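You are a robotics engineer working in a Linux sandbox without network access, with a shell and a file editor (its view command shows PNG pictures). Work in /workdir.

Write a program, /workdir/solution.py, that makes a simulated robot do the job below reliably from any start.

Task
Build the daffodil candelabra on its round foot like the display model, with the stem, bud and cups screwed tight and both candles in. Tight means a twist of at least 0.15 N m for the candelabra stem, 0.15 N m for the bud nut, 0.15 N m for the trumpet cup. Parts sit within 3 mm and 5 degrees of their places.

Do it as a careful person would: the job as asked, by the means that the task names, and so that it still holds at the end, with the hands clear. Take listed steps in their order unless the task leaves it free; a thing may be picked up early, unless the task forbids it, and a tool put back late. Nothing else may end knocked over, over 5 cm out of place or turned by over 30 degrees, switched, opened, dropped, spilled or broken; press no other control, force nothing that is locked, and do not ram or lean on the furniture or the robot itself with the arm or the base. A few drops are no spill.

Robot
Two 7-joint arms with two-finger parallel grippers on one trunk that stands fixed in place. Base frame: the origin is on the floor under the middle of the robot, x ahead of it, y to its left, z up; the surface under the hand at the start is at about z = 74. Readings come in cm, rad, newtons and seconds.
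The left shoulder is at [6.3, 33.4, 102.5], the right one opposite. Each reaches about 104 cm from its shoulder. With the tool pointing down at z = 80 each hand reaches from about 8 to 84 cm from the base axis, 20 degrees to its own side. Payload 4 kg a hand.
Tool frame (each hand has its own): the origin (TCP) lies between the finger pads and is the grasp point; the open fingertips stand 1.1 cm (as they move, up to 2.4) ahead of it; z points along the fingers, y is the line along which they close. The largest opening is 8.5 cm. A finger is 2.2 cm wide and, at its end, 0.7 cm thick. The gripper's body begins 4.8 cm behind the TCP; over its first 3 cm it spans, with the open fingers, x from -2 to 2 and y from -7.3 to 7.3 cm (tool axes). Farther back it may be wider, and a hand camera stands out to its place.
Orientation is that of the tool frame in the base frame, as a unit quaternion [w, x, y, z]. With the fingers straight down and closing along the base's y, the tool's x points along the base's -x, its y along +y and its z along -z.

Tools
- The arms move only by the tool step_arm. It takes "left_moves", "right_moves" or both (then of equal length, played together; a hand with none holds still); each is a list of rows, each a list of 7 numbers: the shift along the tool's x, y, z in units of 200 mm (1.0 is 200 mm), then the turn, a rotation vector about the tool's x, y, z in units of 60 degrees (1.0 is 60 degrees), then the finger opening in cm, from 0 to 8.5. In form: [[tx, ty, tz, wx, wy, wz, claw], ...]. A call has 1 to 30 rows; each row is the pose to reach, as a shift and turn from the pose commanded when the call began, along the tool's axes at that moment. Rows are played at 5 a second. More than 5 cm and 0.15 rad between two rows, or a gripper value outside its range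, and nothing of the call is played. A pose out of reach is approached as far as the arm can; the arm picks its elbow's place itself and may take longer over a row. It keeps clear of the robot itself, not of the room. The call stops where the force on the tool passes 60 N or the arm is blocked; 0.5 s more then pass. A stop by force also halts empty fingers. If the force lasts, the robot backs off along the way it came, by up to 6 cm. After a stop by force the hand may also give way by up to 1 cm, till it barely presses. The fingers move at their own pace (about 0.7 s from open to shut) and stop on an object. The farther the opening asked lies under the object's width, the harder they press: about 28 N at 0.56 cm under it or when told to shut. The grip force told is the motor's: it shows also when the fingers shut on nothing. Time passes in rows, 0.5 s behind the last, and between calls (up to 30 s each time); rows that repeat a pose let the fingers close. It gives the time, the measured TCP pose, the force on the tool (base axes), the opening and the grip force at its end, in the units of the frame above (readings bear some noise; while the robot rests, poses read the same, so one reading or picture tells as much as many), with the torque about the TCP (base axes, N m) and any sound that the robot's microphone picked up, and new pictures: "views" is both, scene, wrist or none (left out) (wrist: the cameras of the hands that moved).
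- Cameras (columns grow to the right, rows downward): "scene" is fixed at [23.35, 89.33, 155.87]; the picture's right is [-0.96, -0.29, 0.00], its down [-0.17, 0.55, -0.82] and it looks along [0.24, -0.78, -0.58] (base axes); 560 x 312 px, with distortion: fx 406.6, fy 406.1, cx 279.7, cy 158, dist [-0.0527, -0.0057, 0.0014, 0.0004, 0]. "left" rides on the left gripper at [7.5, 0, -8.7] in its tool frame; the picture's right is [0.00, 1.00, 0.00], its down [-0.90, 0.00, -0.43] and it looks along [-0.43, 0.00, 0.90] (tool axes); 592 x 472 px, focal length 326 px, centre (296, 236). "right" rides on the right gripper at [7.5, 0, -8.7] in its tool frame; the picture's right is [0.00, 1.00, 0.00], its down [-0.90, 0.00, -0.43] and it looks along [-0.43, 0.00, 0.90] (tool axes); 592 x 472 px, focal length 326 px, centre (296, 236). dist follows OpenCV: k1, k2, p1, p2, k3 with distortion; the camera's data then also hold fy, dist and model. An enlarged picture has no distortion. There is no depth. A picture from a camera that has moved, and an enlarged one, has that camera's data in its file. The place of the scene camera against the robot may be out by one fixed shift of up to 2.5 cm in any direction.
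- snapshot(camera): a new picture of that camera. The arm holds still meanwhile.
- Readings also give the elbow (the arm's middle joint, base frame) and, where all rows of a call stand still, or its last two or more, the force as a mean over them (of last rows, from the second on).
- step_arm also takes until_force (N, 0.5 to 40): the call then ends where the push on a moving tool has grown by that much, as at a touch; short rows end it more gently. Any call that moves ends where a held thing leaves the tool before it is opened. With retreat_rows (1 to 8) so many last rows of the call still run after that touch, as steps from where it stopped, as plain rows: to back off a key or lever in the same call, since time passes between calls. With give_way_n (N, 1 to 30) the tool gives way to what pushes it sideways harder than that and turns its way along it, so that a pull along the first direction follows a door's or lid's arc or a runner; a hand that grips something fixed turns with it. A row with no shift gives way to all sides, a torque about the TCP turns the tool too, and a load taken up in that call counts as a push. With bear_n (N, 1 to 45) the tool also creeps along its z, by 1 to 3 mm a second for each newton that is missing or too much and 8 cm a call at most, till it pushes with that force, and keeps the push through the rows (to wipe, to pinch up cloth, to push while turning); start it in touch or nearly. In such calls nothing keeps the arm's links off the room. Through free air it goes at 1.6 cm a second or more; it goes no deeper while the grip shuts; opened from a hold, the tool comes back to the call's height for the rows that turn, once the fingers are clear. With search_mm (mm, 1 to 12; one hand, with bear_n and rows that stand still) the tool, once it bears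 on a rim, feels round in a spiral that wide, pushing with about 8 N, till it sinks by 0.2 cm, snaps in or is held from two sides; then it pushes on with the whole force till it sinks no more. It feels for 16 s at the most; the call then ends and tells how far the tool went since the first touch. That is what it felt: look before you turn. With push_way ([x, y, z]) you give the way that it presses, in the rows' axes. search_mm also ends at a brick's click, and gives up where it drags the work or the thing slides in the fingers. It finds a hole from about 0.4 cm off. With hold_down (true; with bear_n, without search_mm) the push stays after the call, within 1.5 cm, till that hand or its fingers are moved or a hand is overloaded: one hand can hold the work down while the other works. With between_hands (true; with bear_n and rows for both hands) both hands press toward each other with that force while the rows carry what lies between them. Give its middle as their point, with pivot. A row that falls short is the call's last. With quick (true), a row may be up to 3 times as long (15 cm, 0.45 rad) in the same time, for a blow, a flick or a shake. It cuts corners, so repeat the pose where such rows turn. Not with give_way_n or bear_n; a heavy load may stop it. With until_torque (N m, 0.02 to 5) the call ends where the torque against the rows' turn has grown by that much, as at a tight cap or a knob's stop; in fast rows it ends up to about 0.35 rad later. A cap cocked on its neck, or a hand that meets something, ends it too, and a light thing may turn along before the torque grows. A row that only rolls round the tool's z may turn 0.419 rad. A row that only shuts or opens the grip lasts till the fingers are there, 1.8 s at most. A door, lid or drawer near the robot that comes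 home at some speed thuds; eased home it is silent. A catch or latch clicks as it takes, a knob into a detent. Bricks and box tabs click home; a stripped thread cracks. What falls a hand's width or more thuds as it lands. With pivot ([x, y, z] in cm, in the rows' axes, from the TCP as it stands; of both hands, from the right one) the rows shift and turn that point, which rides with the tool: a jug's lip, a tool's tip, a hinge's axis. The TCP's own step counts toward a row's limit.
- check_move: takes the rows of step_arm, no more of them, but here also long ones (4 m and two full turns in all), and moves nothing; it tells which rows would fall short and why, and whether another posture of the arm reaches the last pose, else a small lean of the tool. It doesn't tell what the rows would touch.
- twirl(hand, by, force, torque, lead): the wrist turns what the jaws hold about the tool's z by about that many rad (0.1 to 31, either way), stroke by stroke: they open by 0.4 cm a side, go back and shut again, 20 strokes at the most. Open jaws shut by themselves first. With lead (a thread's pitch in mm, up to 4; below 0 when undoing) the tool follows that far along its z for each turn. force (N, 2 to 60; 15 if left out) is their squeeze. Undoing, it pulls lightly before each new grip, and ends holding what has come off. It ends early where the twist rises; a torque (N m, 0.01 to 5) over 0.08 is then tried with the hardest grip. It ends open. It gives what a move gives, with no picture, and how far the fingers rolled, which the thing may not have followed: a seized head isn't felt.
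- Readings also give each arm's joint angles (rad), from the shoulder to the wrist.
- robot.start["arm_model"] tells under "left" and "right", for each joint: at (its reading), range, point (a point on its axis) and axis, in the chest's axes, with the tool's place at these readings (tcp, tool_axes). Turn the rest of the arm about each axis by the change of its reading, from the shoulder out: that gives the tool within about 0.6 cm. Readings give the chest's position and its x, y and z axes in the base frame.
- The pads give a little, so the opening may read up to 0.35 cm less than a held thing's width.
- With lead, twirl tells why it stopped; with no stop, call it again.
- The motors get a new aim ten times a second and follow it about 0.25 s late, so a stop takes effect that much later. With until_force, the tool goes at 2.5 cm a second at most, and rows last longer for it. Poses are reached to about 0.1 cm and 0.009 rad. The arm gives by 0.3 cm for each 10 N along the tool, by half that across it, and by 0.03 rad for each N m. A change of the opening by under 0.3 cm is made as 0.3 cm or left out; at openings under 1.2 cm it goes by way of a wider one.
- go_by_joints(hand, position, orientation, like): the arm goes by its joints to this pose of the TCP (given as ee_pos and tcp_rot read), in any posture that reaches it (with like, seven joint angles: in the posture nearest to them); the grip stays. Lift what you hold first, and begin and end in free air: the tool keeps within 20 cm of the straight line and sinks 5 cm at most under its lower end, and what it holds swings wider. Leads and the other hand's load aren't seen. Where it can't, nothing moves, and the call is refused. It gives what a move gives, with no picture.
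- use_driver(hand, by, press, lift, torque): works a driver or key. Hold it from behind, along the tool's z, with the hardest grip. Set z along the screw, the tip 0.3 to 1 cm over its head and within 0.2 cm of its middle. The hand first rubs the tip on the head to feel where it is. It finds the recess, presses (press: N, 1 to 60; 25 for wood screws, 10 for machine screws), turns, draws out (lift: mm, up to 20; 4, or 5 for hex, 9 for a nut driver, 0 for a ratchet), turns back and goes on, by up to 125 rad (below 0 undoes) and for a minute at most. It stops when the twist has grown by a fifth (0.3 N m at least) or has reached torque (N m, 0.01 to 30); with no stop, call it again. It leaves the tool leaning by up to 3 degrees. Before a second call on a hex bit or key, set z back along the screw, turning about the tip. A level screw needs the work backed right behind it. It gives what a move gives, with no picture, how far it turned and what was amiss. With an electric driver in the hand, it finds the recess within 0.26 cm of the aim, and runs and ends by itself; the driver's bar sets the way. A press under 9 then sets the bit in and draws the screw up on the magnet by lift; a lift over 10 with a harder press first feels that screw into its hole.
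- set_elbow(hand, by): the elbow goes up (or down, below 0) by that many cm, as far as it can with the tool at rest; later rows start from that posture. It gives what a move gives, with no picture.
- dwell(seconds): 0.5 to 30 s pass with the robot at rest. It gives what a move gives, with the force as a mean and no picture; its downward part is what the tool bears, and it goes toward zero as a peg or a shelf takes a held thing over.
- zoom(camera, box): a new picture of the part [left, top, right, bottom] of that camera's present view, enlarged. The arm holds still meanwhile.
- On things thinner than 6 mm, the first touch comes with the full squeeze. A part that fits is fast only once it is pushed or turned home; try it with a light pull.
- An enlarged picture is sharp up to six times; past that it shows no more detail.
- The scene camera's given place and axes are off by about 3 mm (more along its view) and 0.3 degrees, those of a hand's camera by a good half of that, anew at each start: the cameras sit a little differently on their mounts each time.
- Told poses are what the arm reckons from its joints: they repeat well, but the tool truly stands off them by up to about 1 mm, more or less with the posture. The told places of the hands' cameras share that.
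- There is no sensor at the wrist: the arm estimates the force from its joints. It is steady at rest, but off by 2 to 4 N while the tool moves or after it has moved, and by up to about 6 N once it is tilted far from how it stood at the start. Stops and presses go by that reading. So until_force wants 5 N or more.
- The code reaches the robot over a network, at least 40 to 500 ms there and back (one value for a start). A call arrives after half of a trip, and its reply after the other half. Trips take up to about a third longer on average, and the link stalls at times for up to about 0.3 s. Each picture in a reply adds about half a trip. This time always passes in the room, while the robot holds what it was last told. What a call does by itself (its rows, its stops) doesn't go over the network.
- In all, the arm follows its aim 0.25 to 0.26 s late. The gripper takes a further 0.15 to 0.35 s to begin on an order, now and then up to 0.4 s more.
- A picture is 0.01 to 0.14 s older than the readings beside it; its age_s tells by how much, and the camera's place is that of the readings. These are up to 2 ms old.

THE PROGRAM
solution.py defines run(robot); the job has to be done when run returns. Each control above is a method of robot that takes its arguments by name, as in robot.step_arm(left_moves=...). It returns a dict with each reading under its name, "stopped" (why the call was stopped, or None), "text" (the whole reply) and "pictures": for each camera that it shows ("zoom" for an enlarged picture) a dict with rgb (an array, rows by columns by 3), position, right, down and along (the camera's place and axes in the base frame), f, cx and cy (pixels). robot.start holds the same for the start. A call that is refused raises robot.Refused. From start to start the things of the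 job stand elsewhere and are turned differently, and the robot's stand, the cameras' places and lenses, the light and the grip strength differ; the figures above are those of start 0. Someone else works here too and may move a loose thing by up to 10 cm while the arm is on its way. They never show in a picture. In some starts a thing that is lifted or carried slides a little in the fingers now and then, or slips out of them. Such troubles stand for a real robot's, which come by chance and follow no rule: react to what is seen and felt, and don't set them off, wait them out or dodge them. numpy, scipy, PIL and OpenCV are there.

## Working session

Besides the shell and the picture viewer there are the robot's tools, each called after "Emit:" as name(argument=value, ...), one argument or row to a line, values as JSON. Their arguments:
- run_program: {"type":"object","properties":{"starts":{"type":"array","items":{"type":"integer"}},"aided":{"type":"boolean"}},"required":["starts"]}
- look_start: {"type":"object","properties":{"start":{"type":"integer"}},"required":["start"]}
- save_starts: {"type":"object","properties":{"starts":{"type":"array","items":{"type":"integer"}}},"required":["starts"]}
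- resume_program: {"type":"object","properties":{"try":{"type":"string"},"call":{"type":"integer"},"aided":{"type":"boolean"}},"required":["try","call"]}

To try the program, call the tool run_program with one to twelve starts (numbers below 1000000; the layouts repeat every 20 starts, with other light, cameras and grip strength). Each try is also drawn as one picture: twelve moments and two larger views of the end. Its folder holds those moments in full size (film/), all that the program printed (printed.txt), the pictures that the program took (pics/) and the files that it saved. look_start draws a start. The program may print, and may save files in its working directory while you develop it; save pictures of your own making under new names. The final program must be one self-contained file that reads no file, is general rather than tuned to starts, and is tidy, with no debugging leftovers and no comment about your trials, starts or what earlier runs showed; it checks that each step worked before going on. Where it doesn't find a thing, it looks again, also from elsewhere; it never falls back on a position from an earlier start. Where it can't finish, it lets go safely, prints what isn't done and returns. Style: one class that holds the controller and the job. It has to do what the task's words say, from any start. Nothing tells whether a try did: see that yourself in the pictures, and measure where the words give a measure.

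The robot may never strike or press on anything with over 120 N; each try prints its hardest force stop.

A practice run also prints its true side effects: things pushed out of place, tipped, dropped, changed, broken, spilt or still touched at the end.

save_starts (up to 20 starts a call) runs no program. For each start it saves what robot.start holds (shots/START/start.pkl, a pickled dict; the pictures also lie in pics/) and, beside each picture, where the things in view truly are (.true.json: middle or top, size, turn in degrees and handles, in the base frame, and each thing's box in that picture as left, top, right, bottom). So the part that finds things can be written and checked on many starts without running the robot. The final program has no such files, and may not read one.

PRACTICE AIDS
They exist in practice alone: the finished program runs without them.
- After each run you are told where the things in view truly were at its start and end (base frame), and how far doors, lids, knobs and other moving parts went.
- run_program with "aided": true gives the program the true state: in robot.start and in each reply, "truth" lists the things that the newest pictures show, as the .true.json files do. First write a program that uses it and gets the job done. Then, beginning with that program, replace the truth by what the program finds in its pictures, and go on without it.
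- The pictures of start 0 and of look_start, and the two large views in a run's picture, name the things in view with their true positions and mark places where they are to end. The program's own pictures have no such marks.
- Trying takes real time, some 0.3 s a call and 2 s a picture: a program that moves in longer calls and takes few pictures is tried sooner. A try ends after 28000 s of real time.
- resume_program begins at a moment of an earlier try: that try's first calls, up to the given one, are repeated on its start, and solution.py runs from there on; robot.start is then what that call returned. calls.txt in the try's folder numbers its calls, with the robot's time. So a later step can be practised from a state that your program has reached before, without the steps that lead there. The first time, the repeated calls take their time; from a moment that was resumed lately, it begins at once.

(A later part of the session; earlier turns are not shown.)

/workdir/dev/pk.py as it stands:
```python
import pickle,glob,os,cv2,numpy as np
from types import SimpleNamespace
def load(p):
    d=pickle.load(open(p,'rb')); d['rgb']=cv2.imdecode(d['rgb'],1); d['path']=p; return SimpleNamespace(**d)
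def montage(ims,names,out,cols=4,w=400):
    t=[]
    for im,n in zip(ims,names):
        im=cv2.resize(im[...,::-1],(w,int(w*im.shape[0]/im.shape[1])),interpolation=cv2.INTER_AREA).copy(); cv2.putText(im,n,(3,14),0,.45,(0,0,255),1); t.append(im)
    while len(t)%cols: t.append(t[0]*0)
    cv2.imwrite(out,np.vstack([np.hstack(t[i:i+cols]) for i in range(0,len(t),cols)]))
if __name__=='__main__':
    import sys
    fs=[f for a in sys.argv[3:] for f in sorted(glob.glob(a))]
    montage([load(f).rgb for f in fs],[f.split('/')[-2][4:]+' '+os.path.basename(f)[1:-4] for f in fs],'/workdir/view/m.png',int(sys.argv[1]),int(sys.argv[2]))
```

Emit:
run_program(
  starts=[20,21,22,23,24,25,26,27,28,29],
  aided=true,
)

```text
start 20: the program ran to its end; ended at 19 s after 13 calls; force stops 0; side effects: none; picture: runs/009_start20/film.png
truly, at the start (base frame, cm): candelabra foot middle [37.6, -6.1, 76.3], turned 48.0 degrees; leaf collar middle [39.2, 6.5, 76.3], turned -20.0 degrees; candelabra arm middle [51.5, 18.5, 78.6], turned -75.0 degrees; petal ring middle [34.6, -25.0, 77.0], turned -97.0 degrees; lilac candle middle [60.3, -17.4, 79.8], turned -71.0 degrees; petal ring middle [33.5, -34.5, 77.0], turned -97.0 degrees; lilac candle middle [62.5, -23.6, 79.8], turned -71.0 degrees; candelabra stem middle [40.3, 23.2, 80.8], turned -75.0 degrees; bud nut middle [42.0, -47.0, 75.3], turned -10.0 degrees; trumpet cup middle [53.6, 0.1, 75.9], turned -36.0 degrees; trumpet cup middle [61.0, -37.0, 75.9], turned -158.0 degrees; parts board middle [47.1, 17.3, 76.4], turned -75.0 degrees; parts board middle [38.3, -32.5, 75.5], turned -97.0 degrees; finished display model middle [78.7, -9.9, 92.1], turned -112.0 degrees; candle block middle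 [61.4, -20.5, 75.3], turned -71.0 degrees
truly, at the end (base frame, cm): candelabra foot middle [37.6, -6.1, 76.3], turned 48.0 degrees; leaf collar middle [39.2, 6.5, 76.3], turned -20.0 degrees; candelabra arm middle [51.5, 18.5, 78.6], turned -75.0 degrees; petal ring middle [34.6, -25.0, 77.0], turned -97.0 degrees; lilac candle middle [60.3, -17.4, 79.8], turned -71.0 degrees; petal ring middle [33.5, -34.5, 77.0], turned -97.0 degrees; lilac candle middle [62.5, -23.6, 79.8], turned -71.0 degrees; candelabra stem middle [40.3, 23.2, 80.8], turned -75.0 degrees; bud nut middle [42.0, -47.0, 75.3], turned -10.0 degrees; trumpet cup middle [53.6, 0.1, 75.9], turned -36.0 degrees; trumpet cup middle [61.0, -37.0, 75.9], turned -158.0 degrees; finished display model middle [78.7, -9.9, 92.1], turned -112.0 degrees; parts board middle [47.1, 17.3, 76.4], turned -75.0 degrees; candle block middle [61.4, -20.5, 75.3], turned -71.0 degrees

start 21: the program ran to its end; ended at 11 s after 12 calls; force stops 0; side effects: none; picture: runs/009_start21/film.png
truly, at the start (base frame, cm): candelabra foot middle [47.8, 5.9, 76.3], turned 81.0 degrees; leaf collar middle [24.9, 36.4, 76.1], turned 49.0 degrees; candelabra arm middle [50.7, 29.4, 78.6], turned -108.0 degrees; petal ring middle [31.3, -10.9, 77.0], turned -89.0 degrees; lilac candle middle [53.1, -6.1, 79.8], turned -76.0 degrees; petal ring middle [31.4, -20.4, 77.0], turned -89.0 degrees; lilac candle middle [54.7, -12.6, 79.8], turned -76.0 degrees; candelabra stem middle [43.9, 39.4, 80.8], turned -108.0 degrees; bud nut middle [52.8, -25.9, 75.2], turned -64.0 degrees; trumpet cup middle [39.1, -23.5, 77.3], turned 163.0 degrees; trumpet cup middle [29.6, 1.0, 75.9], turned 34.0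 degrees; parts board middle [35.9, -17.8, 75.5], turned -89.0 degrees; candle block middle [53.9, -9.3, 75.3], turned -76.0 degrees; parts board middle [46.4, 30.8, 76.4], turned -108.0 degrees; finished display model middle [71.5, -0.1, 92.1], turned -110.0 degrees; display riser middle [71.5, -0.1, 76.5], turned -110.0 degrees
truly, at the end (base frame, cm): candelabra foot middle [47.8, 5.9, 76.3], turned 81.0 degrees; leaf collar middle [24.9, 36.4, 76.1], turned 49.0 degrees; candelabra arm middle [50.7, 29.4, 78.6], turned -108.0 degrees; petal ring middle [31.3, -10.9, 77.0], turned -89.0 degrees; lilac candle middle [53.1, -6.1, 79.8], turned -76.0 degrees; petal ring middle [31.4, -20.4, 77.0], turned -89.0 degrees; lilac candle middle [54.7, -12.6, 79.8], turned -76.0 degrees; candelabra stem middle [43.9, 39.4, 80.8], turned -108.0 degrees; bud nut middle [52.8, -25.9, 75.2], turned -64.0 degrees; trumpet cup middle [39.1, -23.5, 77.3], turned 163.0 degrees; trumpet cup middle [29.6, 1.0, 75.9], turned 34.0 degrees; finished display model middle [71.5, -0.1, 92.1], turned -110.0 degrees; parts board middle [46.4, 30.8, 76.4], turned -108.0 degrees; candle block middle [53.9, -9.3, 75.3], turned -76.0 degrees; parts board middle [35.9, -17.8, 75.5], turned -89.0 degrees

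start 22: the program ran to its end; ended at 16 s after 12 calls; force stops 0; side effects: none; picture: runs/009_start22/film.png
truly, at the start (base frame, cm): candelabra foot middle [51.4, 13.4, 76.3], turned -180.0 degrees; leaf collar middle [63.1, 9.2, 76.1], turned 92.0 degrees; candelabra arm middle [46.7, 34.4, 78.6], turned -93.0 degrees; petal ring middle [44.4, -10.5, 77.0], turned -109.0 degrees; lilac candle middle [68.7, -3.1, 79.8], turned -96.0 degrees; petal ring middle [41.2, -19.4, 77.0], turned -109.0 degrees; lilac candle middle [68.0, -9.6, 79.8], turned -96.0 degrees; candelabra stem middle [37.6, 42.5, 80.8], turned -93.0 degrees; bud nut middle [40.1, -33.0, 75.3], turned 29.0 degrees; trumpet cup middle [36.2, 6.0, 75.9], turned 160.0 degrees; trumpet cup middle [51.0, -14.1, 77.3], turned -96.0 degrees; parts board middle [46.3, -18.6, 75.5], turned -109.0 degrees; candle block middle [68.3, -6.3, 75.3], turned -96.0 degrees; parts board middle [42.2, 34.7, 76.4], turned -93.0 degrees; finished display model middle [79.2, 20.6, 92.1], turned -93.0 degrees; display riser middle [79.2, 20.6, 76.5], turned -93.0 degrees
truly, at the end (base frame, cm): candelabra foot middle [51.4, 13.4, 76.3], turned -180.0 degrees; leaf collar middle [63.1, 9.2, 76.1], turned 92.0 degrees; candelabra arm middle [46.7, 34.4, 78.6], turned -93.0 degrees; petal ring middle [44.4, -10.5, 77.0], turned -109.0 degrees; lilac candle middle [68.7, -3.1, 79.8], turned -96.0 degrees; petal ring middle [41.2, -19.4, 77.0], turned -109.0 degrees; lilac candle middle [68.0, -9.6, 79.8], turned -96.0 degrees; candelabra stem middle [37.6, 42.5, 80.8], turned -93.0 degrees; bud nut middle [40.1, -33.0, 75.3], turned 29.0 degrees; trumpet cup middle [36.2, 6.0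, 75.9], turned 160.0 degrees; trumpet cup middle [51.0, -14.1, 77.3], turned -96.0 degrees; parts board middle [42.2, 34.7, 76.4], turned -93.0 degrees; parts board middle [46.3, -18.6, 75.5], turned -109.0 degrees; finished display model middle [79.2, 20.6, 92.1], turned -93.0 degrees; candle block middle [68.3, -6.3, 75.3], turned -96.0 degrees

start 23: the program ran to its end; ended at 13 s after 12 calls; force stops 0; side effects: none; picture: runs/009_start23/film.png
truly, at the start (base frame, cm): candelabra foot middle [45.0, 2.3, 76.3], turned -6.0 degrees; leaf collar middle [32.1, 11.8, 76.1], turned -74.0 degrees; candelabra arm middle [46.9, 25.3, 78.6], turned -88.0 degrees; petal ring middle [35.2, -14.4, 77.0], turned -89.0 degrees; lilac candle middle [54.7, -17.8, 79.8], turned -85.0 degrees; petal ring middle [35.3, -23.9, 77.0], turned -89.0 degrees; lilac candle middle [55.3, -24.4, 79.8], turned -85.0 degrees; candelabra stem middle [37.1, 32.5, 80.8], turned -88.0 degrees; bud nut middle [54.9, -35.1, 75.2], turned 54.0 degrees; trumpet cup middle [54.4, -9.8, 75.9], turned 166.0 degrees; trumpet cup middle [27.8, -28.4, 75.9], turned -60.0 degrees; candle block middle [55.0, -21.1, 75.3], turned -85.0 degrees; finished display model middle [70.7, -5.5, 92.1], turned -110.0 degrees; parts board middle [39.8, -21.4, 75.5], turned -89.0 degrees; parts board middle [42.4, 25.2, 76.4], turned -88.0 degrees; display riser middle [70.7, -5.5, 76.5], turned -110.0 degrees
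truly, at the end (base frame, cm): candelabra foot middle [45.0, 2.3, 76.3], turned -6.0 degrees; leaf collar middle [32.1, 11.8, 76.1], turned -74.0 degrees; candelabra arm middle [46.9, 25.3, 78.6], turned -88.0 degrees; petal ring middle [35.2, -14.4, 77.0], turned -89.0 degrees; lilac candle middle [54.7, -17.8, 79.8], turned -85.0 degrees; petal ring middle [35.3, -23.9, 77.0], turned -89.0 degrees; lilac candle middle [55.3, -24.4, 79.8], turned -85.0 degrees; candelabra stem middle [37.1, 32.5, 80.8], turned -88.0 degrees; bud nut middle [54.9, -35.1, 75.2], turned 54.0 degrees; trumpet cup middle [54.4, -9.8, 75.9], turned 166.0 degrees; trumpet cup middle [27.8, -28.4, 75.9], turned -60.0 degrees; finished display model middle [70.7, -5.5, 92.1], turned -110.0 degrees; parts board middle [42.4, 25.2, 76.4], turned -88.0 degrees; candle block middle [55.0, -21.1, 75.3], turned -85.0 degrees; parts board middle [39.8, -21.4, 75.5], turned -89.0 degrees; display riser middle [70.7, -5.5, 76.5], turned -110.0 degrees

start 24: the program ran to its end; ended at 13 s after 12 calls; force stops 0; side effects: none; picture: runs/009_start24/film.png
truly, at the start (base frame, cm): candelabra foot middle [51.9, 2.2, 76.3], turned 95.0 degrees; leaf collar middle [35.4, 25.9, 77.5], turned -45.0 degrees; candelabra arm middle [41.3, 32.4, 78.6], turned -79.0 degrees; petal ring middle [29.8, -4.3, 77.0], turned -94.0 degrees; lilac candle middle [56.4, -10.7, 79.8], turned -98.0 degrees; petal ring middle [29.1, -13.8, 77.0], turned -94.0 degrees; lilac candle middle [55.5, -17.2, 79.8], turned -98.0 degrees; candelabra stem middle [30.6, 37.9, 80.8], turned -79.0 degrees; bud nut middle [46.6, -16.6, 75.3], turned -69.0 degrees; trumpet cup middle [23.1, -21.5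, 75.9], turned -100.0 degrees; trumpet cup middle [36.8, 7.1, 75.9], turned 73.0 degrees; candle block middle [55.9, -14.0, 75.3], turned -98.0 degrees; finished display model middle [70.1, -0.9, 92.1], turned -78.0 degrees; parts board middle [33.8, -11.7, 75.5], turned -94.0 degrees; parts board middle [36.9, 31.5, 76.4], turned -79.0 degrees; display riser middle [70.1, -0.9, 76.5], turned -78.0 degrees
truly, at the end (base frame, cm): candelabra foot middle [51.9, 2.2, 76.3], turned 95.0 degrees; leaf collar middle [35.4, 25.9, 77.5], turned -45.0 degrees; candelabra arm middle [41.3, 32.4, 78.6], turned -79.0 degrees; petal ring middle [29.8, -4.3, 77.0], turned -94.0 degrees; lilac candle middle [56.4, -10.7, 79.8], turned -98.0 degrees; petal ring middle [29.1, -13.8, 77.0], turned -94.0 degrees; lilac candle middle [55.5, -17.2, 79.8], turned -98.0 degrees; candelabra stem middle [30.6, 37.9, 80.8], turned -79.0 degrees; bud nut middle [46.6, -16.6, 75.3], turned -69.0 degrees; trumpet cup middle [23.1, -21.5, 75.9], turned -100.0 degrees; trumpet cup middle [36.8, 7.1, 75.9], turned 73.0 degrees; finished display model middle [70.1, -0.9, 92.1], turned -78.0 degrees; candle block middle [55.9, -14.0, 75.3], turned -98.0 degrees; parts board middle [36.9, 31.5, 76.4], turned -79.0 degrees; parts board middle [33.8, -11.7, 75.5], turned -94.0 degrees; display riser middle [70.1, -0.9, 76.5], turned -78.0 degrees

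start 25: the program ran to its end; ended at 14 s after 12 calls; force stops 0; side effects: none; picture: runs/009_start25/film.png
truly, at the start (base frame, cm): candelabra foot middle [39.3, 12.3, 76.3], turned 86.0 degrees; leaf collar middle [37.2, 50.4, 76.1], turned -166.0 degrees; candelabra arm middle [43.8, 36.3, 78.6], turned -90.0 degrees; petal ring middle [40.4, -1.8, 77.0], turned -94.0 degrees; lilac candle middle [60.1, -2.5, 79.8], turned -58.0 degrees; petal ring middle [39.8, -11.3, 77.0], turned -94.0 degrees; lilac candle middle [63.6, -8.0, 79.8], turned -58.0 degrees; candelabra stem middle [34.3, 43.8, 80.8], turned -90.0 degrees; bud nut middle [48.4, -22.6, 75.3], turned -76.0 degrees; trumpet cup middle [58.1, 6.8, 75.9], turned -136.0 degrees; trumpet cup middle [33.0, -14.8, 75.9], turned -148.0 degrees; finished display model middle [75.1, 19.9, 92.1], turned -107.0 degrees; parts board middle [44.5, -9.1, 75.5], turned -94.0 degrees; parts board middle [39.3, 36.3, 76.4], turned -90.0 degrees; candle block middle [61.8, -5.3, 75.3], turned -58.0 degrees; display riser middle [75.1, 19.9, 76.5], turned -107.0 degrees
truly, at the end (base frame, cm): candelabra foot middle [39.3, 12.3, 76.3], turned 86.0 degrees; leaf collar middle [37.2, 50.4, 76.1], turned -166.0 degrees; candelabra arm middle [43.8, 36.3, 78.6], turned -90.0 degrees; petal ring middle [40.4, -1.8, 77.0], turned -94.0 degrees; lilac candle middle [60.1, -2.5, 79.8], turned -58.0 degrees; petal ring middle [39.8, -11.3, 77.0], turned -94.0 degrees; lilac candle middle [63.6, -8.0, 79.8], turned -58.0 degrees; candelabra stem middle [34.3, 43.8, 80.8], turned -90.0 degrees; bud nut middle [48.4, -22.6, 75.3], turned -76.0 degrees; trumpet cup middle [58.1, 6.8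, 75.9], turned -136.0 degrees; trumpet cup middle [33.0, -14.8, 75.9], turned -148.0 degrees; parts board middle [44.5, -9.1, 75.5], turned -94.0 degrees; parts board middle [39.3, 36.3, 76.4], turned -90.0 degrees; finished display model middle [75.1, 19.9, 92.1], turned -107.0 degrees; candle block middle [61.8, -5.3, 75.3], turned -58.0 degrees

start 26: the program ran to its end; ended at 11 s after 12 calls; force stops 0; side effects: none; picture: runs/009_start26/film.png
truly, at the start (base frame, cm): candelabra foot middle [29.9, -6.8, 76.3], turned 120.0 degrees; leaf collar middle [53.7, -3.5, 76.1], turned 79.0 degrees; candelabra arm middle [49.5, 19.6, 78.6], turned -118.0 degrees; petal ring middle [33.7, -26.2, 77.0], turned -88.0 degrees; lilac candle middle [52.0, -17.7, 79.8], turned -84.0 degrees; petal ring middle [34.0, -35.7, 77.0], turned -88.0 degrees; lilac candle middle [52.7, -24.3, 79.8], turned -84.0 degrees; candelabra stem middle [44.7, 30.7, 80.8], turned -118.0 degrees; bud nut middle [62.4, -23.7, 75.2], turned 26.0 degrees; trumpet cup middle [44.1, -46.2, 75.9], turned -140.0 degrees; trumpet cup middle [46.7, -32.9, 77.3], turned 169.0 degrees; parts board middle [45.5, 21.7, 76.4], turned -118.0 degrees; parts board middle [38.4, -33.1, 75.5], turned -88.0 degrees; finished display model middle [73.1, -6.9, 92.1], turned -92.0 degrees; candle block middle [52.4, -21.0, 75.3], turned -84.0 degrees; display riser middle [73.1, -6.9, 76.5], turned -92.0 degrees
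truly, at the end (base frame, cm): candelabra foot middle [29.9, -6.8, 76.3], turned 120.0 degrees; leaf collar middle [53.7, -3.5, 76.1], turned 79.0 degrees; candelabra arm middle [49.5, 19.6, 78.6], turned -118.0 degrees; petal ring middle [33.7, -26.2, 77.0], turned -88.0 degrees; lilac candle middle [52.0, -17.7, 79.8], turned -84.0 degrees; petal ring middle [34.0, -35.7, 77.0], turned -88.0 degrees; lilac candle middle [52.7, -24.3, 79.8], turned -84.0 degrees; candelabra stem middle [44.7, 30.7, 80.8], turned -118.0 degrees; bud nut middle [62.4, -23.7, 75.2], turned 26.0 degrees; trumpet cup middle [44.1, -46.2, 75.9], turned -140.0 degrees; trumpet cup middle [46.7, -32.9, 77.3], turned 169.0 degrees; finished display model middle [73.1, -6.9, 92.1], turned -92.0 degrees; parts board middle [45.5, 21.7, 76.4], turned -118.0 degrees; candle block middle [52.4, -21.0, 75.3], turned -84.0 degrees

start 27: the program ran to its end; ended at 20 s after 13 calls; force stops 0; side effects: none; picture: runs/009_start27/film.png
truly, at the start (base frame, cm): candelabra foot middle [45.0, -1.6, 76.3], turned -29.0 degrees; leaf collar middle [26.8, -11.6, 76.1], turned 19.0 degrees; candelabra arm middle [39.4, 20.5, 78.6], turned -105.0 degrees; petal ring middle [34.5, -22.0, 77.0], turned -90.0 degrees; lilac candle middle [60.4, -13.4, 79.8], turned -84.0 degrees; petal ring middle [34.5, -31.5, 77.0], turned -90.0 degrees; lilac candle middle [61.1, -19.9, 79.8], turned -84.0 degrees; candelabra stem middle [32.2, 30.1, 80.8], turned -105.0 degrees; bud nut middle [47.2, -31.2, 76.7], turned 151.0 degrees; trumpet cup middle [57.3, 3.1, 75.9], turned 11.0 degrees; trumpet cup middle [27.5, -20.2, 75.9], turned -4.0 degrees; parts board middle [39.0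, -29.0, 75.5], turned -90.0 degrees; finished display model middle [72.7, -4.4, 92.1], turned -90.0 degrees; candle block middle [60.7, -16.6, 75.3], turned -84.0 degrees; display riser middle [72.7, -4.4, 76.5], turned -90.0 degrees; parts board middle [35.1, 21.6, 76.4], turned -105.0 degrees
truly, at the end (base frame, cm): candelabra foot middle [45.0, -1.6, 76.3], turned -29.0 degrees; leaf collar middle [26.8, -11.6, 76.1], turned 19.0 degrees; candelabra arm middle [39.4, 20.5, 78.6], turned -105.0 degrees; petal ring middle [34.5, -22.0, 77.0], turned -90.0 degrees; lilac candle middle [60.4, -13.4, 79.8], turned -84.0 degrees; petal ring middle [34.5, -31.5, 77.0], turned -90.0 degrees; lilac candle middle [61.1, -19.9, 79.8], turned -84.0 degrees; candelabra stem middle [32.2, 30.1, 80.8], turned -105.0 degrees; bud nut middle [47.2, -31.2, 76.7], turned 151.0 degrees; trumpet cup middle [57.3, 3.1, 75.9], turned 11.0 degrees; trumpet cup middle [27.5, -20.2, 75.9], turned -4.0 degrees; finished display model middle [72.7, -4.4, 92.1], turned -90.0 degrees; candle block middle [60.7, -16.6, 75.3], turned -84.0 degrees; parts board middle [35.1, 21.6, 76.4], turned -105.0 degrees; parts board middle [39.0, -29.0, 75.5], turned -90.0 degrees

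start 28: the program ran to its end; ended at 17 s after 13 calls; force stops 0; side effects: none; picture: runs/009_start28/film.png
truly, at the start (base frame, cm): candelabra foot middle [59.0, 14.6, 76.3], turned -171.0 degrees; candelabra arm middle [43.1, 16.9, 78.6], turned -93.0 degrees; petal ring middle [26.4, -20.8, 77.0], turned -78.0 degrees; lilac candle middle [49.2, -22.7, 79.8], turned -80.0 degrees; petal ring middle [28.4, -30.1, 77.0], turned -78.0 degrees; lilac candle middle [50.3, -29.2, 79.8], turned -80.0 degrees; candelabra stem middle [34.1, 24.9, 80.8], turned -93.0 degrees; bud nut middle [50.0, -37.1, 75.2], turned 86.0 degrees; trumpet cup middle [50.3, -5.8, 75.9], turned -11.0 degrees; trumpet cup middle [53.2, -11.7, 75.9], turned -67.0 degrees; candle block middle [49.7, -25.9, 75.3], turned -80.0 degrees; parts board middle [38.7, 17.2, 76.4], turned -93.0 degrees; finished display model middle [69.7, -15.7, 92.1], turned -90.0 degrees; parts board middle [32.3, -26.7, 75.5], turned -78.0 degrees; display riser middle [69.7, -15.7, 76.5], turned -90.0 degrees
truly, at the end (base frame, cm): candelabra foot middle [59.0, 14.6, 76.3], turned -171.0 degrees; leaf collar middle [27.7, -3.2, 76.1], turned -150.0 degrees; candelabra arm middle [43.1, 16.9, 78.6], turned -93.0 degrees; petal ring middle [26.4, -20.8, 77.0], turned -78.0 degrees; lilac candle middle [49.2, -22.7, 79.8], turned -80.0 degrees; petal ring middle [28.4, -30.1, 77.0], turned -78.0 degrees; lilac candle middle [50.3, -29.2, 79.8], turned -80.0 degrees; candelabra stem middle [34.1, 24.9, 80.8], turned -93.0 degrees; bud nut middle [50.0, -37.1, 75.2], turned 86.0 degrees; trumpet cup middle [50.3, -5.8, 75.9], turned -11.0 degrees; trumpet cup middle [53.2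, -11.7, 75.9], turned -67.0 degrees; finished display model middle [69.7, -15.7, 92.1], turned -90.0 degrees; candle block middle [49.7, -25.9, 75.3], turned -80.0 degrees; parts board middle [38.7, 17.2, 76.4], turned -93.0 degrees; display riser middle [69.7, -15.7, 76.5], turned -90.0 degrees; parts board middle [32.3, -26.7, 75.5], turned -78.0 degrees

start 29: the program ran to its end; ended at 12 s after 12 calls; force stops 0; side effects: none; picture: runs/009_start29/film.png
truly, at the start (base frame, cm): candelabra foot middle [33.3, -1.8, 76.3], turned 102.0 degrees; leaf collar middle [48.4, -2.5, 76.1], turned 36.0 degrees; candelabra arm middle [44.2, 26.1, 78.6], turned -70.0 degrees; petal ring middle [31.8, -17.7, 77.0], turned -86.0 degrees; lilac candle middle [51.5, -19.3, 79.8], turned -71.0 degrees; petal ring middle [32.4, -27.2, 77.0], turned -86.0 degrees; lilac candle middle [53.6, -25.6, 79.8], turned -71.0 degrees; candelabra stem middle [32.7, 29.9, 80.8], turned -70.0 degrees; bud nut middle [58.1, -10.4, 75.2], turned 166.0 degrees; trumpet cup middle [40.7, -17.1, 77.3], turned -86.0 degrees; trumpet cup middle [60.3, -20.0, 75.9], turned 91.0 degrees; finished display model middle [69.6, 10.7, 92.1], turned -67.0 degrees; display riser middle [69.6, 10.7, 76.5], turned -67.0 degrees; parts board middle [40.0, 24.6, 76.4], turned -70.0 degrees; candle block middle [52.5, -22.5, 75.3], turned -71.0 degrees; parts board middle [36.7, -24.4, 75.5], turned -86.0 degrees
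truly, at the end (base frame, cm): candelabra foot middle [33.3, -1.8, 76.3], turned 102.0 degrees; leaf collar middle [48.4, -2.5, 76.1], turned 36.0 degrees; candelabra arm middle [44.2, 26.1, 78.6], turned -70.0 degrees; petal ring middle [31.8, -17.7, 77.0], turned -86.0 degrees; lilac candle middle [51.5, -19.3, 79.8], turned -71.0 degrees; petal ring middle [32.4, -27.2, 77.0], turned -86.0 degrees; lilac candle middle [53.6, -25.6, 79.8], turned -71.0 degrees; candelabra stem middle [32.7, 29.9, 80.8], turned -70.0 degrees; bud nut middle [58.1, -10.4, 75.2], turned 166.0 degrees; trumpet cup middle [40.7, -17.1, 77.3], turned -86.0 degrees; trumpet cup middle [60.3, -20.0, 75.9], turned 91.0 degrees; finished display model middle [69.6, 10.7, 92.1], turned -67.0 degrees; parts board middle [40.0, 24.6, 76.4], turned -70.0 degrees; candle block middle [52.5, -22.5, 75.3], turned -71.0 degrees; parts board middle [36.7, -24.4, 75.5], turned -86.0 degrees
```

Emit:
run_program(
  starts=[30,31,32,33,34,35,36,37,38,39],
  aided=true,
)

```text
start 30: the program ran to its end; ended at 12 s after 12 calls; force stops 0; side effects: none; picture: runs/010_start30/film.png
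truly, at the start (base frame, cm): candelabra foot middle [49.9, 0.8, 76.3], turned -80.0 degrees; leaf collar middle [70.0, 30.6, 76.1], turned 31.0 degrees; candelabra arm middle [61.2, 26.8, 78.6], turned -93.0 degrees; petal ring middle [42.6, -16.1, 77.0], turned -90.0 degrees; lilac candle middle [63.4, -18.2, 79.8], turned -70.0 degrees; petal ring middle [42.6, -25.6, 77.0], turned -90.0 degrees; lilac candle middle [65.6, -24.4, 79.8], turned -70.0 degrees; candelabra stem middle [52.2, 34.8, 80.8], turned -93.0 degrees; bud nut middle [65.4, -10.6, 75.2], turned -108.0 degrees; trumpet cup middle [53.0, -6.9, 75.4], turned -18.0 degrees; trumpet cup middle [69.0, -2.4, 75.9], turned 176.0 degrees; parts board middle [47.1, -23.1, 75.5], turned -90.0 degrees; candle block middle [64.5, -21.3, 75.3], turned -70.0 degrees; parts board middle [56.7, 27.0, 76.4], turned -93.0 degrees; finished display model middle [82.8, 1.7, 92.1], turned -82.0 degrees
truly, at the end (base frame, cm): candelabra foot middle [49.9, 0.8, 76.3], turned -80.0 degrees; leaf collar middle [70.0, 30.6, 76.1], turned 31.0 degrees; candelabra arm middle [61.2, 26.8, 78.6], turned -93.0 degrees; petal ring middle [42.6, -16.1, 77.0], turned -90.0 degrees; lilac candle middle [63.4, -18.2, 79.8], turned -70.0 degrees; petal ring middle [42.6, -25.6, 77.0], turned -90.0 degrees; lilac candle middle [65.6, -24.4, 79.8], turned -70.0 degrees; candelabra stem middle [52.2, 34.8, 80.8], turned -93.0 degrees; bud nut middle [65.4, -10.6, 75.2], turned -108.0 degrees; trumpet cup middle [53.0, -6.9, 75.4], turned -18.0 degrees; trumpet cup middle [69.0, -2.4, 75.9], turned 176.0 degrees; parts board middle [56.7, 27.0, 76.4], turned -93.0 degrees; parts board middle [47.1, -23.1, 75.5], turned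 -90.0 degrees; candle block middle [64.5, -21.3, 75.3], turned -70.0 degrees

start 31: the program ran to its end; ended at 15 s after 12 calls; force stops 0; side effects: none; picture: runs/010_start31/film.png
truly, at the start (base frame, cm): candelabra foot middle [34.7, 6.8, 76.3], turned -78.0 degrees; leaf collar middle [67.8, 6.3, 76.1], turned -69.0 degrees; candelabra arm middle [64.1, 22.9, 78.6], turned -76.0 degrees; petal ring middle [45.5, -19.6, 77.0], turned -88.0 degrees; lilac candle middle [70.3, -14.5, 79.8], turned -111.0 degrees; petal ring middle [45.8, -29.0, 77.0], turned -88.0 degrees; lilac candle middle [68.0, -20.7, 79.8], turned -111.0 degrees; candelabra stem middle [53.1, 27.9, 80.8], turned -76.0 degrees; bud nut middle [35.6, -17.2, 75.2], turned -107.0 degrees; trumpet cup middle [60.1, -8.8, 75.9], turned 94.0 degrees; trumpet cup middle [60.2, -1.1, 75.9], turned -20.0 degrees; parts board middle [59.8, 21.8, 76.4], turned -76.0 degrees; parts board middle [50.2, -26.4, 75.5], turned -88.0 degrees; candle block middle [69.1, -17.6, 75.3], turned -111.0 degrees; finished display model middle [82.8, -0.9, 92.1], turned -91.0 degrees
truly, at the end (base frame, cm): candelabra foot middle [34.7, 6.8, 76.3], turned -78.0 degrees; leaf collar middle [67.8, 6.3, 76.1], turned -69.0 degrees; candelabra arm middle [64.1, 22.9, 78.6], turned -76.0 degrees; petal ring middle [45.5, -19.6, 77.0], turned -88.0 degrees; lilac candle middle [70.3, -14.5, 79.8], turned -111.0 degrees; petal ring middle [45.8, -29.0, 77.0], turned -88.0 degrees; lilac candle middle [68.0, -20.7, 79.8], turned -111.0 degrees; candelabra stem middle [53.1, 27.9, 80.8], turned -76.0 degrees; bud nut middle [35.6, -17.2, 75.2], turned -107.0 degrees; trumpet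 cup middle [60.1, -8.8, 75.9], turned 94.0 degrees; trumpet cup middle [60.2, -1.1, 75.9], turned -20.0 degrees; parts board middle [59.8, 21.8, 76.4], turned -76.0 degrees; parts board middle [50.2, -26.4, 75.5], turned -88.0 degrees; candle block middle [69.1, -17.6, 75.3], turned -111.0 degrees; finished display model middle [82.8, -0.9, 92.1], turned -91.0 degrees

start 32: the program ran to its end; ended at 11 s after 12 calls; force stops 0; side effects: none; picture: runs/010_start32/film.png
truly, at the start (base frame, cm): candelabra foot middle [51.7, 4.8, 76.3], turned 7.0 degrees; leaf collar middle [66.2, 1.7, 76.1], turned -131.0 degrees; candelabra arm middle [51.7, 28.9, 78.6], turned -77.0 degrees; petal ring middle [43.1, -15.6, 77.0], turned -108.0 degrees; lilac candle middle [61.6, -15.1, 79.8], turned -87.0 degrees; petal ring middle [40.2, -24.6, 77.0], turned -108.0 degrees; lilac candle middle [61.9, -21.7, 79.8], turned -87.0 degrees; candelabra stem middle [40.8, 34.2, 80.8], turned -77.0 degrees; bud nut middle [61.8, -7.3, 75.2], turned 63.0 degrees; trumpet cup middle [38.7, 7.2, 75.9], turned -139.0 degrees; trumpet cup middle [37.4, -5.4, 75.9], turned -32.0 degrees; parts board middle [47.4, 28.0, 76.4], turned -77.0 degrees; parts board middle [45.2, -23.6, 75.5], turned -108.0 degrees; candle block middle [61.8, -18.4, 75.3], turned -87.0 degrees
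truly, at the end (base frame, cm): candelabra foot middle [51.7, 4.8, 76.3], turned 7.0 degrees; leaf collar middle [66.2, 1.7, 76.1], turned -131.0 degrees; candelabra arm middle [51.7, 28.9, 78.6], turned -77.0 degrees; petal ring middle [43.1, -15.6, 77.0], turned -108.0 degrees; lilac candle middle [61.6, -15.1, 79.8], turned -87.0 degrees; petal ring middle [40.2, -24.6, 77.0], turned -108.0 degrees; lilac candle middle [61.9, -21.7, 79.8], turned -87.0 degrees; candelabra stem middle [40.8, 34.2, 80.8], turned -77.0 degrees; bud nut middle [61.8, -7.3, 75.2], turned 63.0 degrees; trumpet cup middle [38.7, 7.2, 75.9], turned -139.0 degrees; trumpet cup middle [37.4, -5.4, 75.9], turned -32.0 degrees; parts board middle [47.4, 28.0, 76.4], turned -77.0 degrees; parts board middle [45.2, -23.6, 75.5], turned -108.0 degrees; candle block middle [61.8, -18.4, 75.3], turned -87.0 degrees; finished display model middle [83.4, -6.3, 92.1], turned -81.0 degrees

start 33: the program ran to its end; ended at 16 s after 13 calls; force stops 0; side effects: none; picture: runs/010_start33/film.png
truly, at the start (base frame, cm): candelabra foot middle [33.8, -0.5, 76.3], turned -85.0 degrees; leaf collar middle [54.7, 15.2, 76.1], turned 162.0 degrees; candelabra arm middle [35.1, 21.5, 78.6], turned -82.0 degrees; petal ring middle [35.1, -19.4, 77.0], turned -114.0 degrees; lilac candle middle [57.1, -20.8, 79.8], turned -97.0 degrees; petal ring middle [31.3, -28.1, 77.0], turned -114.0 degrees; lilac candle middle [56.4, -27.4, 79.8], turned -97.0 degrees; candelabra stem middle [24.7, 27.7, 80.8], turned -82.0 degrees; bud nut middle [26.3, -35.4, 76.7], turned 1.0 degrees; trumpet cup middle [50.1, -2.3, 75.9], turned -67.0 degrees; trumpet cup middle [54.7, -9.8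, 75.9], turned -139.0 degrees; finished display model middle [71.8, -3.2, 92.1], turned -105.0 degrees; candle block middle [56.8, -24.1, 75.3], turned -97.0 degrees; parts board middle [36.4, -27.6, 75.5], turned -114.0 degrees; display riser middle [71.8, -3.2, 76.5], turned -105.0 degrees; parts board middle [30.7, 20.9, 76.4], turned -82.0 degrees
truly, at the end (base frame, cm): candelabra foot middle [33.8, -0.5, 76.3], turned -85.0 degrees; leaf collar middle [54.7, 15.2, 76.1], turned 162.0 degrees; candelabra arm middle [35.1, 21.5, 78.6], turned -82.0 degrees; petal ring middle [35.1, -19.4, 77.0], turned -114.0 degrees; lilac candle middle [57.1, -20.8, 79.8], turned -97.0 degrees; petal ring middle [31.3, -28.1, 77.0], turned -114.0 degrees; lilac candle middle [56.4, -27.4, 79.8], turned -97.0 degrees; candelabra stem middle [24.7, 27.7, 80.8], turned -82.0 degrees; bud nut middle [26.3, -35.4, 76.7], turned 1.0 degrees; trumpet cup middle [50.1, -2.3, 75.9], turned -67.0 degrees; trumpet cup middle [54.7, -9.8, 75.9], turned -139.0 degrees; finished display model middle [71.8, -3.2, 92.1], turned -105.0 degrees; candle block middle [56.8, -24.1, 75.3], turned -97.0 degrees; parts board middle [30.7, 20.9, 76.4], turned -82.0 degrees; parts board middle [36.4, -27.6, 75.5], turned -114.0 degrees; display riser middle [71.8, -3.2, 76.5], turned -105.0 degrees

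start 34: the program ran to its end; ended at 11 s after 12 calls; force stops 0; side effects: none; picture: runs/010_start34/film.png
truly, at the start (base frame, cm): candelabra foot middle [55.8, 3.8, 76.3], turned -178.0 degrees; leaf collar middle [39.4, -5.5, 76.1], turned -65.0 degrees; candelabra arm middle [50.6, 24.2, 78.6], turned -85.0 degrees; petal ring middle [39.6, -19.5, 77.0], turned -79.0 degrees; lilac candle middle [63.0, -18.8, 79.8], turned -85.0 degrees; petal ring middle [41.3, -28.8, 77.0], turned -79.0 degrees; lilac candle middle [63.6, -25.4, 79.8], turned -85.0 degrees; candelabra stem middle [40.5, 30.9, 80.8], turned -85.0 degrees; bud nut middle [60.1, -10.2, 75.2], turned -87.0 degrees; trumpet cup middle [49.9, -32.9, 77.3], turned -28.0 degrees; trumpet cup middle [36.6, 6.2, 75.9], turned -129.0 degrees; parts board middle [45.3, -25.6, 75.5], turned -79.0 degrees; parts board middle [46.1, 23.8, 76.4], turned -85.0 degrees; candle block middle [63.3, -22.1, 75.3], turned -85.0 degrees; finished display model middle [77.4, -0.3, 92.1], turned -94.0 degrees
truly, at the end (base frame, cm): candelabra foot middle [55.8, 3.8, 76.3], turned -178.0 degrees; leaf collar middle [39.4, -5.5, 76.1], turned -65.0 degrees; candelabra arm middle [50.6, 24.2, 78.6], turned -85.0 degrees; petal ring middle [39.6, -19.5, 77.0], turned -79.0 degrees; lilac candle middle [63.0, -18.8, 79.8], turned -85.0 degrees; petal ring middle [41.3, -28.8, 77.0], turned -79.0 degrees; lilac candle middle [63.6, -25.4, 79.8], turned -85.0 degrees; candelabra stem middle [40.5, 30.9, 80.8], turned -85.0 degrees; bud nut middle [60.1, -10.2, 75.2], turned -87.0 degrees; trumpet cup middle [49.9, -32.9, 77.3], turned -28.0 degrees; trumpet cup middle [36.6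, 6.2, 75.9], turned -129.0 degrees; parts board middle [46.1, 23.8, 76.4], turned -85.0 degrees; finished display model middle [77.4, -0.3, 92.1], turned -94.0 degrees; parts board middle [45.3, -25.6, 75.5], turned -79.0 degrees; candle block middle [63.3, -22.1, 75.3], turned -85.0 degrees

start 35: the program ran to its end; ended at 11 s after 12 calls; force stops 0; side effects: none; picture: runs/010_start35/film.png
truly, at the start (base frame, cm): candelabra foot middle [37.1, -3.3, 76.3], turned 90.0 degrees; leaf collar middle [24.6, 26.3, 76.1], turned -125.0 degrees; candelabra arm middle [52.2, 22.6, 78.6], turned -80.0 degrees; petal ring middle [27.7, -16.1, 77.0], turned -90.0 degrees; lilac candle middle [54.0, -13.7, 79.8], turned -80.0 degrees; petal ring middle [27.8, -25.6, 77.0], turned -90.0 degrees; lilac candle middle [55.1, -20.2, 79.8], turned -80.0 degrees; candelabra stem middle [41.6, 28.4, 80.8], turned -80.0 degrees; bud nut middle [52.5, -4.4, 75.2], turned -106.0 degrees; trumpet cup middle [62.3, -21.2, 75.9], turned -40.0 degrees; trumpet cup middle [47.5, 1.7, 75.9], turned 141.0 degrees; parts board middle [47.8, 21.8, 76.4], turned -80.0 degrees; finished display model middle [71.6, 6.1, 92.1], turned -94.0 degrees; parts board middle [32.2, -23.1, 75.5], turned -90.0 degrees; candle block middle [54.5, -16.9, 75.3], turned -80.0 degrees; display riser middle [71.6, 6.1, 76.5], turned -94.0 degrees
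truly, at the end (base frame, cm): candelabra foot middle [37.1, -3.3, 76.3], turned 90.0 degrees; leaf collar middle [24.6, 26.3, 76.1], turned -125.0 degrees; candelabra arm middle [52.2, 22.6, 78.6], turned -80.0 degrees; petal ring middle [27.7, -16.1, 77.0], turned -90.0 degrees; lilac candle middle [54.0, -13.7, 79.8], turned -80.0 degrees; petal ring middle [27.8, -25.6, 77.0], turned -90.0 degrees; lilac candle middle [55.1, -20.2, 79.8], turned -80.0 degrees; candelabra stem middle [41.6, 28.4, 80.8], turned -80.0 degrees; bud nut middle [52.5, -4.4, 75.2], turned -106.0 degrees; trumpet cup middle [62.3, -21.2, 75.9], turned -40.0 degrees; trumpet cup middle [47.5, 1.7, 75.9], turned 141.0 degrees; finished display model middle [71.6, 6.1, 92.1], turned -94.0 degrees; candle block middle [54.5, -16.9, 75.3], turned -80.0 degrees; parts board middle [47.8, 21.8, 76.4], turned -80.0 degrees; parts board middle [32.2, -23.1, 75.5], turned -90.0 degrees

start 36: the program ran to its end; ended at 11 s after 12 calls; force stops 0; side effects: none; picture: runs/010_start36/film.png
truly, at the start (base frame, cm): candelabra foot middle [59.0, -4.0, 76.3], turned 60.0 degrees; leaf collar middle [37.5, 22.2, 76.1], turned -150.0 degrees; candelabra arm middle [53.6, 25.8, 78.6], turned -78.0 degrees; petal ring middle [39.5, -22.0, 77.0], turned -90.0 degrees; lilac candle middle [59.7, -19.0, 79.8], turned -105.0 degrees; petal ring middle [39.5, -31.5, 77.0], turned -90.0 degrees; lilac candle middle [58.1, -25.4, 79.8], turned -105.0 degrees; candelabra stem middle [42.8, 31.2, 80.8], turned -78.0 degrees; bud nut middle [52.3, -34.2, 76.7], turned -131.0 degrees; trumpet cup middle [33.0, -31.3, 75.9], turned 173.0 degrees; trumpet cup middle [36.7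, -3.8, 75.9], turned -162.0 degrees; parts board middle [44.0, -29.0, 75.5], turned -90.0 degrees; candle block middle [58.9, -22.2, 75.3], turned -105.0 degrees; finished display model middle [75.9, -8.5, 92.1], turned -86.0 degrees; parts board middle [49.2, 24.9, 76.4], turned -78.0 degrees; display riser middle [75.9, -8.5, 76.5], turned -86.0 degrees
truly, at the end (base frame, cm): candelabra foot middle [59.0, -4.0, 76.3], turned 60.0 degrees; leaf collar middle [37.5, 22.2, 76.1], turned -150.0 degrees; candelabra arm middle [53.6, 25.8, 78.6], turned -78.0 degrees; petal ring middle [39.5, -22.0, 77.0], turned -90.0 degrees; lilac candle middle [59.7, -19.0, 79.8], turned -105.0 degrees; petal ring middle [39.5, -31.5, 77.0], turned -90.0 degrees; lilac candle middle [58.1, -25.4, 79.8], turned -105.0 degrees; candelabra stem middle [42.8, 31.2, 80.8], turned -78.0 degrees; bud nut middle [52.3, -34.2, 76.7], turned -131.0 degrees; trumpet cup middle [33.0, -31.3, 75.9], turned 173.0 degrees; trumpet cup middle [36.7, -3.8, 75.9], turned -162.0 degrees; finished display model middle [75.9, -8.5, 92.1], turned -86.0 degrees; parts board middle [49.2, 24.9, 76.4], turned -78.0 degrees; candle block middle [58.9, -22.2, 75.3], turned -105.0 degrees; parts board middle [44.0, -29.0, 75.5], turned -90.0 degrees

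start 37: the program ran to its end; ended at 15 s after 12 calls; force stops 0; side effects: none; picture: runs/010_start37/film.png
truly, at the start (base frame, cm): candelabra foot middle [49.5, -7.5, 76.3], turned -89.0 degrees; leaf collar middle [48.1, 27.0, 76.1], turned -137.0 degrees; candelabra arm middle [40.1, 21.7, 78.6], turned -94.0 degrees; petal ring middle [40.7, -20.6, 77.0], turned -87.0 degrees; lilac candle middle [60.2, -18.4, 79.8], turned -89.0 degrees; petal ring middle [41.1, -30.1, 77.0], turned -87.0 degrees; lilac candle middle [60.3, -25.0, 79.8], turned -89.0 degrees; candelabra stem middle [31.1, 29.8, 80.8], turned -94.0 degrees; bud nut middle [60.7, -5.2, 75.2], turned -162.0 degrees; trumpet cup middle [67.1, -19.9, 75.9], turned 96.0 degrees; trumpet cup middle [32.4, -21.8, 75.9], turned -163.0 degrees; finished display model middle [75.1, 3.1, 92.1], turned -108.0 degrees; parts board middle [45.5, -27.3, 75.5], turned -87.0 degrees; candle block middle [60.3, -21.7, 75.3], turned -89.0 degrees; parts board middle [35.6, 21.9, 76.4], turned -94.0 degrees; display riser middle [75.1, 3.1, 76.5], turned -108.0 degrees
truly, at the end (base frame, cm): candelabra foot middle [49.5, -7.5, 76.3], turned -89.0 degrees; leaf collar middle [48.1, 27.0, 76.1], turned -137.0 degrees; candelabra arm middle [40.1, 21.7, 78.6], turned -94.0 degrees; petal ring middle [40.7, -20.6, 77.0], turned -87.0 degrees; lilac candle middle [60.2, -18.4, 79.8], turned -89.0 degrees; petal ring middle [41.1, -30.1, 77.0], turned -87.0 degrees; lilac candle middle [60.3, -25.0, 79.8], turned -89.0 degrees; candelabra stem middle [31.1, 29.8, 80.8], turned -94.0 degrees; bud nut middle [60.7, -5.2, 75.2], turned -162.0 degrees; trumpet cup middle [67.1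, -19.9, 75.9], turned 96.0 degrees; trumpet cup middle [32.4, -21.8, 75.9], turned -163.0 degrees; finished display model middle [75.1, 3.1, 92.1], turned -108.0 degrees; parts board middle [35.6, 21.9, 76.4], turned -94.0 degrees; candle block middle [60.3, -21.7, 75.3], turned -89.0 degrees; parts board middle [45.5, -27.3, 75.5], turned -87.0 degrees

start 38: the program ran to its end; ended at 17 s after 13 calls; force stops 0; side effects: none; picture: runs/010_start38/film.png
truly, at the start (base frame, cm): candelabra foot middle [43.7, 15.2, 76.3], turned 169.0 degrees; leaf collar middle [35.4, 55.9, 76.1], turned 155.0 degrees; candelabra arm middle [49.4, 41.1, 78.6], turned -96.0 degrees; petal ring middle [45.1, -1.7, 77.0], turned -88.0 degrees; lilac candle middle [73.8, 7.7, 79.8], turned -100.0 degrees; petal ring middle [45.5, -11.2, 77.0], turned -88.0 degrees; lilac candle middle [72.6, 1.2, 79.8], turned -100.0 degrees; candelabra stem middle [40.7, 49.5, 80.8], turned -96.0 degrees; bud nut middle [65.3, -14.5, 75.2], turned -141.0 degrees; trumpet cup middle [50.8, -23.4, 75.9], turned 116.0 degrees; trumpet cup middle [37.5, -3.2, 75.9], turned 24.0 degrees; parts board middle [45.0, 41.6, 76.4], turned -96.0 degrees; parts board middle [49.9, -8.5, 75.5], turned -88.0 degrees; finished display model middle [81.2, 27.0, 92.1], turned -88.0 degrees; display riser middle [81.2, 27.0, 76.5], turned -88.0 degrees; candle block middle [73.2, 4.5, 75.3], turned -100.0 degrees
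truly, at the end (base frame, cm): candelabra foot middle [43.7, 15.2, 76.3], turned 169.0 degrees; leaf collar middle [35.4, 55.9, 76.1], turned 155.0 degrees; candelabra arm middle [49.4, 41.1, 78.6], turned -96.0 degrees; petal ring middle [45.1, -1.7, 77.0], turned -88.0 degrees; lilac candle middle [73.8, 7.7, 79.8], turned -100.0 degrees; petal ring middle [45.5, -11.2, 77.0], turned -88.0 degrees; lilac candle middle [72.6, 1.2, 79.8], turned -100.0 degrees; candelabra stem middle [40.7, 49.5, 80.8], turned -96.0 degrees; bud nut middle [65.3, -14.5, 75.2], turned -141.0 degrees; trumpet cup middle [50.8, -23.4, 75.9], turned 116.0 degrees; trumpet cup middle [37.5, -3.2, 75.9], turned 24.0 degrees; parts board middle [49.9, -8.5, 75.5], turned -88.0 degrees; parts board middle [45.0, 41.6, 76.4], turned -96.0 degrees; finished display model middle [81.2, 27.0, 92.1], turned -88.0 degrees

start 39: the program ran to its end; ended at 14 s after 12 calls; force stops 0; side effects: none; picture: runs/010_start39/film.png
truly, at the start (base frame, cm): candelabra foot middle [47.6, 14.6, 76.3], turned 57.0 degrees; leaf collar middle [42.9, 38.8, 76.3], turned -33.0 degrees; candelabra arm middle [58.0, 40.5, 78.6], turned -89.0 degrees; petal ring middle [42.0, -5.3, 77.0], turned -70.0 degrees; lilac candle middle [65.9, -3.2, 79.8], turned -66.0 degrees; petal ring middle [45.3, -14.3, 77.0], turned -70.0 degrees; lilac candle middle [68.6, -9.2, 79.8], turned -66.0 degrees; candelabra stem middle [48.4, 47.8, 80.8], turned -89.0 degrees; bud nut middle [55.8, -7.7, 76.7], turned -133.0 degrees; trumpet cup middle [66.1, 17.7, 75.9], turned -46.0 degrees; trumpet cup middle [72.3, 7.0, 75.9], turned 115.0 degrees; parts board middle [48.6, -10.4, 75.5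], turned -70.0 degrees; parts board middle [53.5, 40.4, 76.4], turned -89.0 degrees; candle block middle [67.2, -6.2, 75.3], turned -66.0 degrees
truly, at the end (base frame, cm): candelabra foot middle [47.6, 14.6, 76.3], turned 57.0 degrees; leaf collar middle [42.9, 38.8, 76.3], turned -33.0 degrees; candelabra arm middle [58.0, 40.5, 78.6], turned -89.0 degrees; petal ring middle [42.0, -5.3, 77.0], turned -70.0 degrees; lilac candle middle [65.9, -3.2, 79.8], turned -66.0 degrees; petal ring middle [45.3, -14.3, 77.0], turned -70.0 degrees; lilac candle middle [68.6, -9.2, 79.8], turned -66.0 degrees; candelabra stem middle [48.4, 47.8, 80.8], turned -89.0 degrees; bud nut middle [55.8, -7.7, 76.7], turned -133.0 degrees; trumpet cup middle [66.1, 17.7, 75.9], turned -46.0 degrees; trumpet cup middle [72.3, 7.0, 75.9], turned 115.0 degrees; parts board middle [48.6, -10.4, 75.5], turned -70.0 degrees; parts board middle [53.5, 40.4, 76.4], turned -89.0 degrees; candle block middle [67.2, -6.2, 75.3], turned -66.0 degrees
```

```bash
cd /workdir; python3 dev/pk.py 5 384 'runs/009_*/v006*' 'runs/010_*/v006*'
```

```text
(no output)
```

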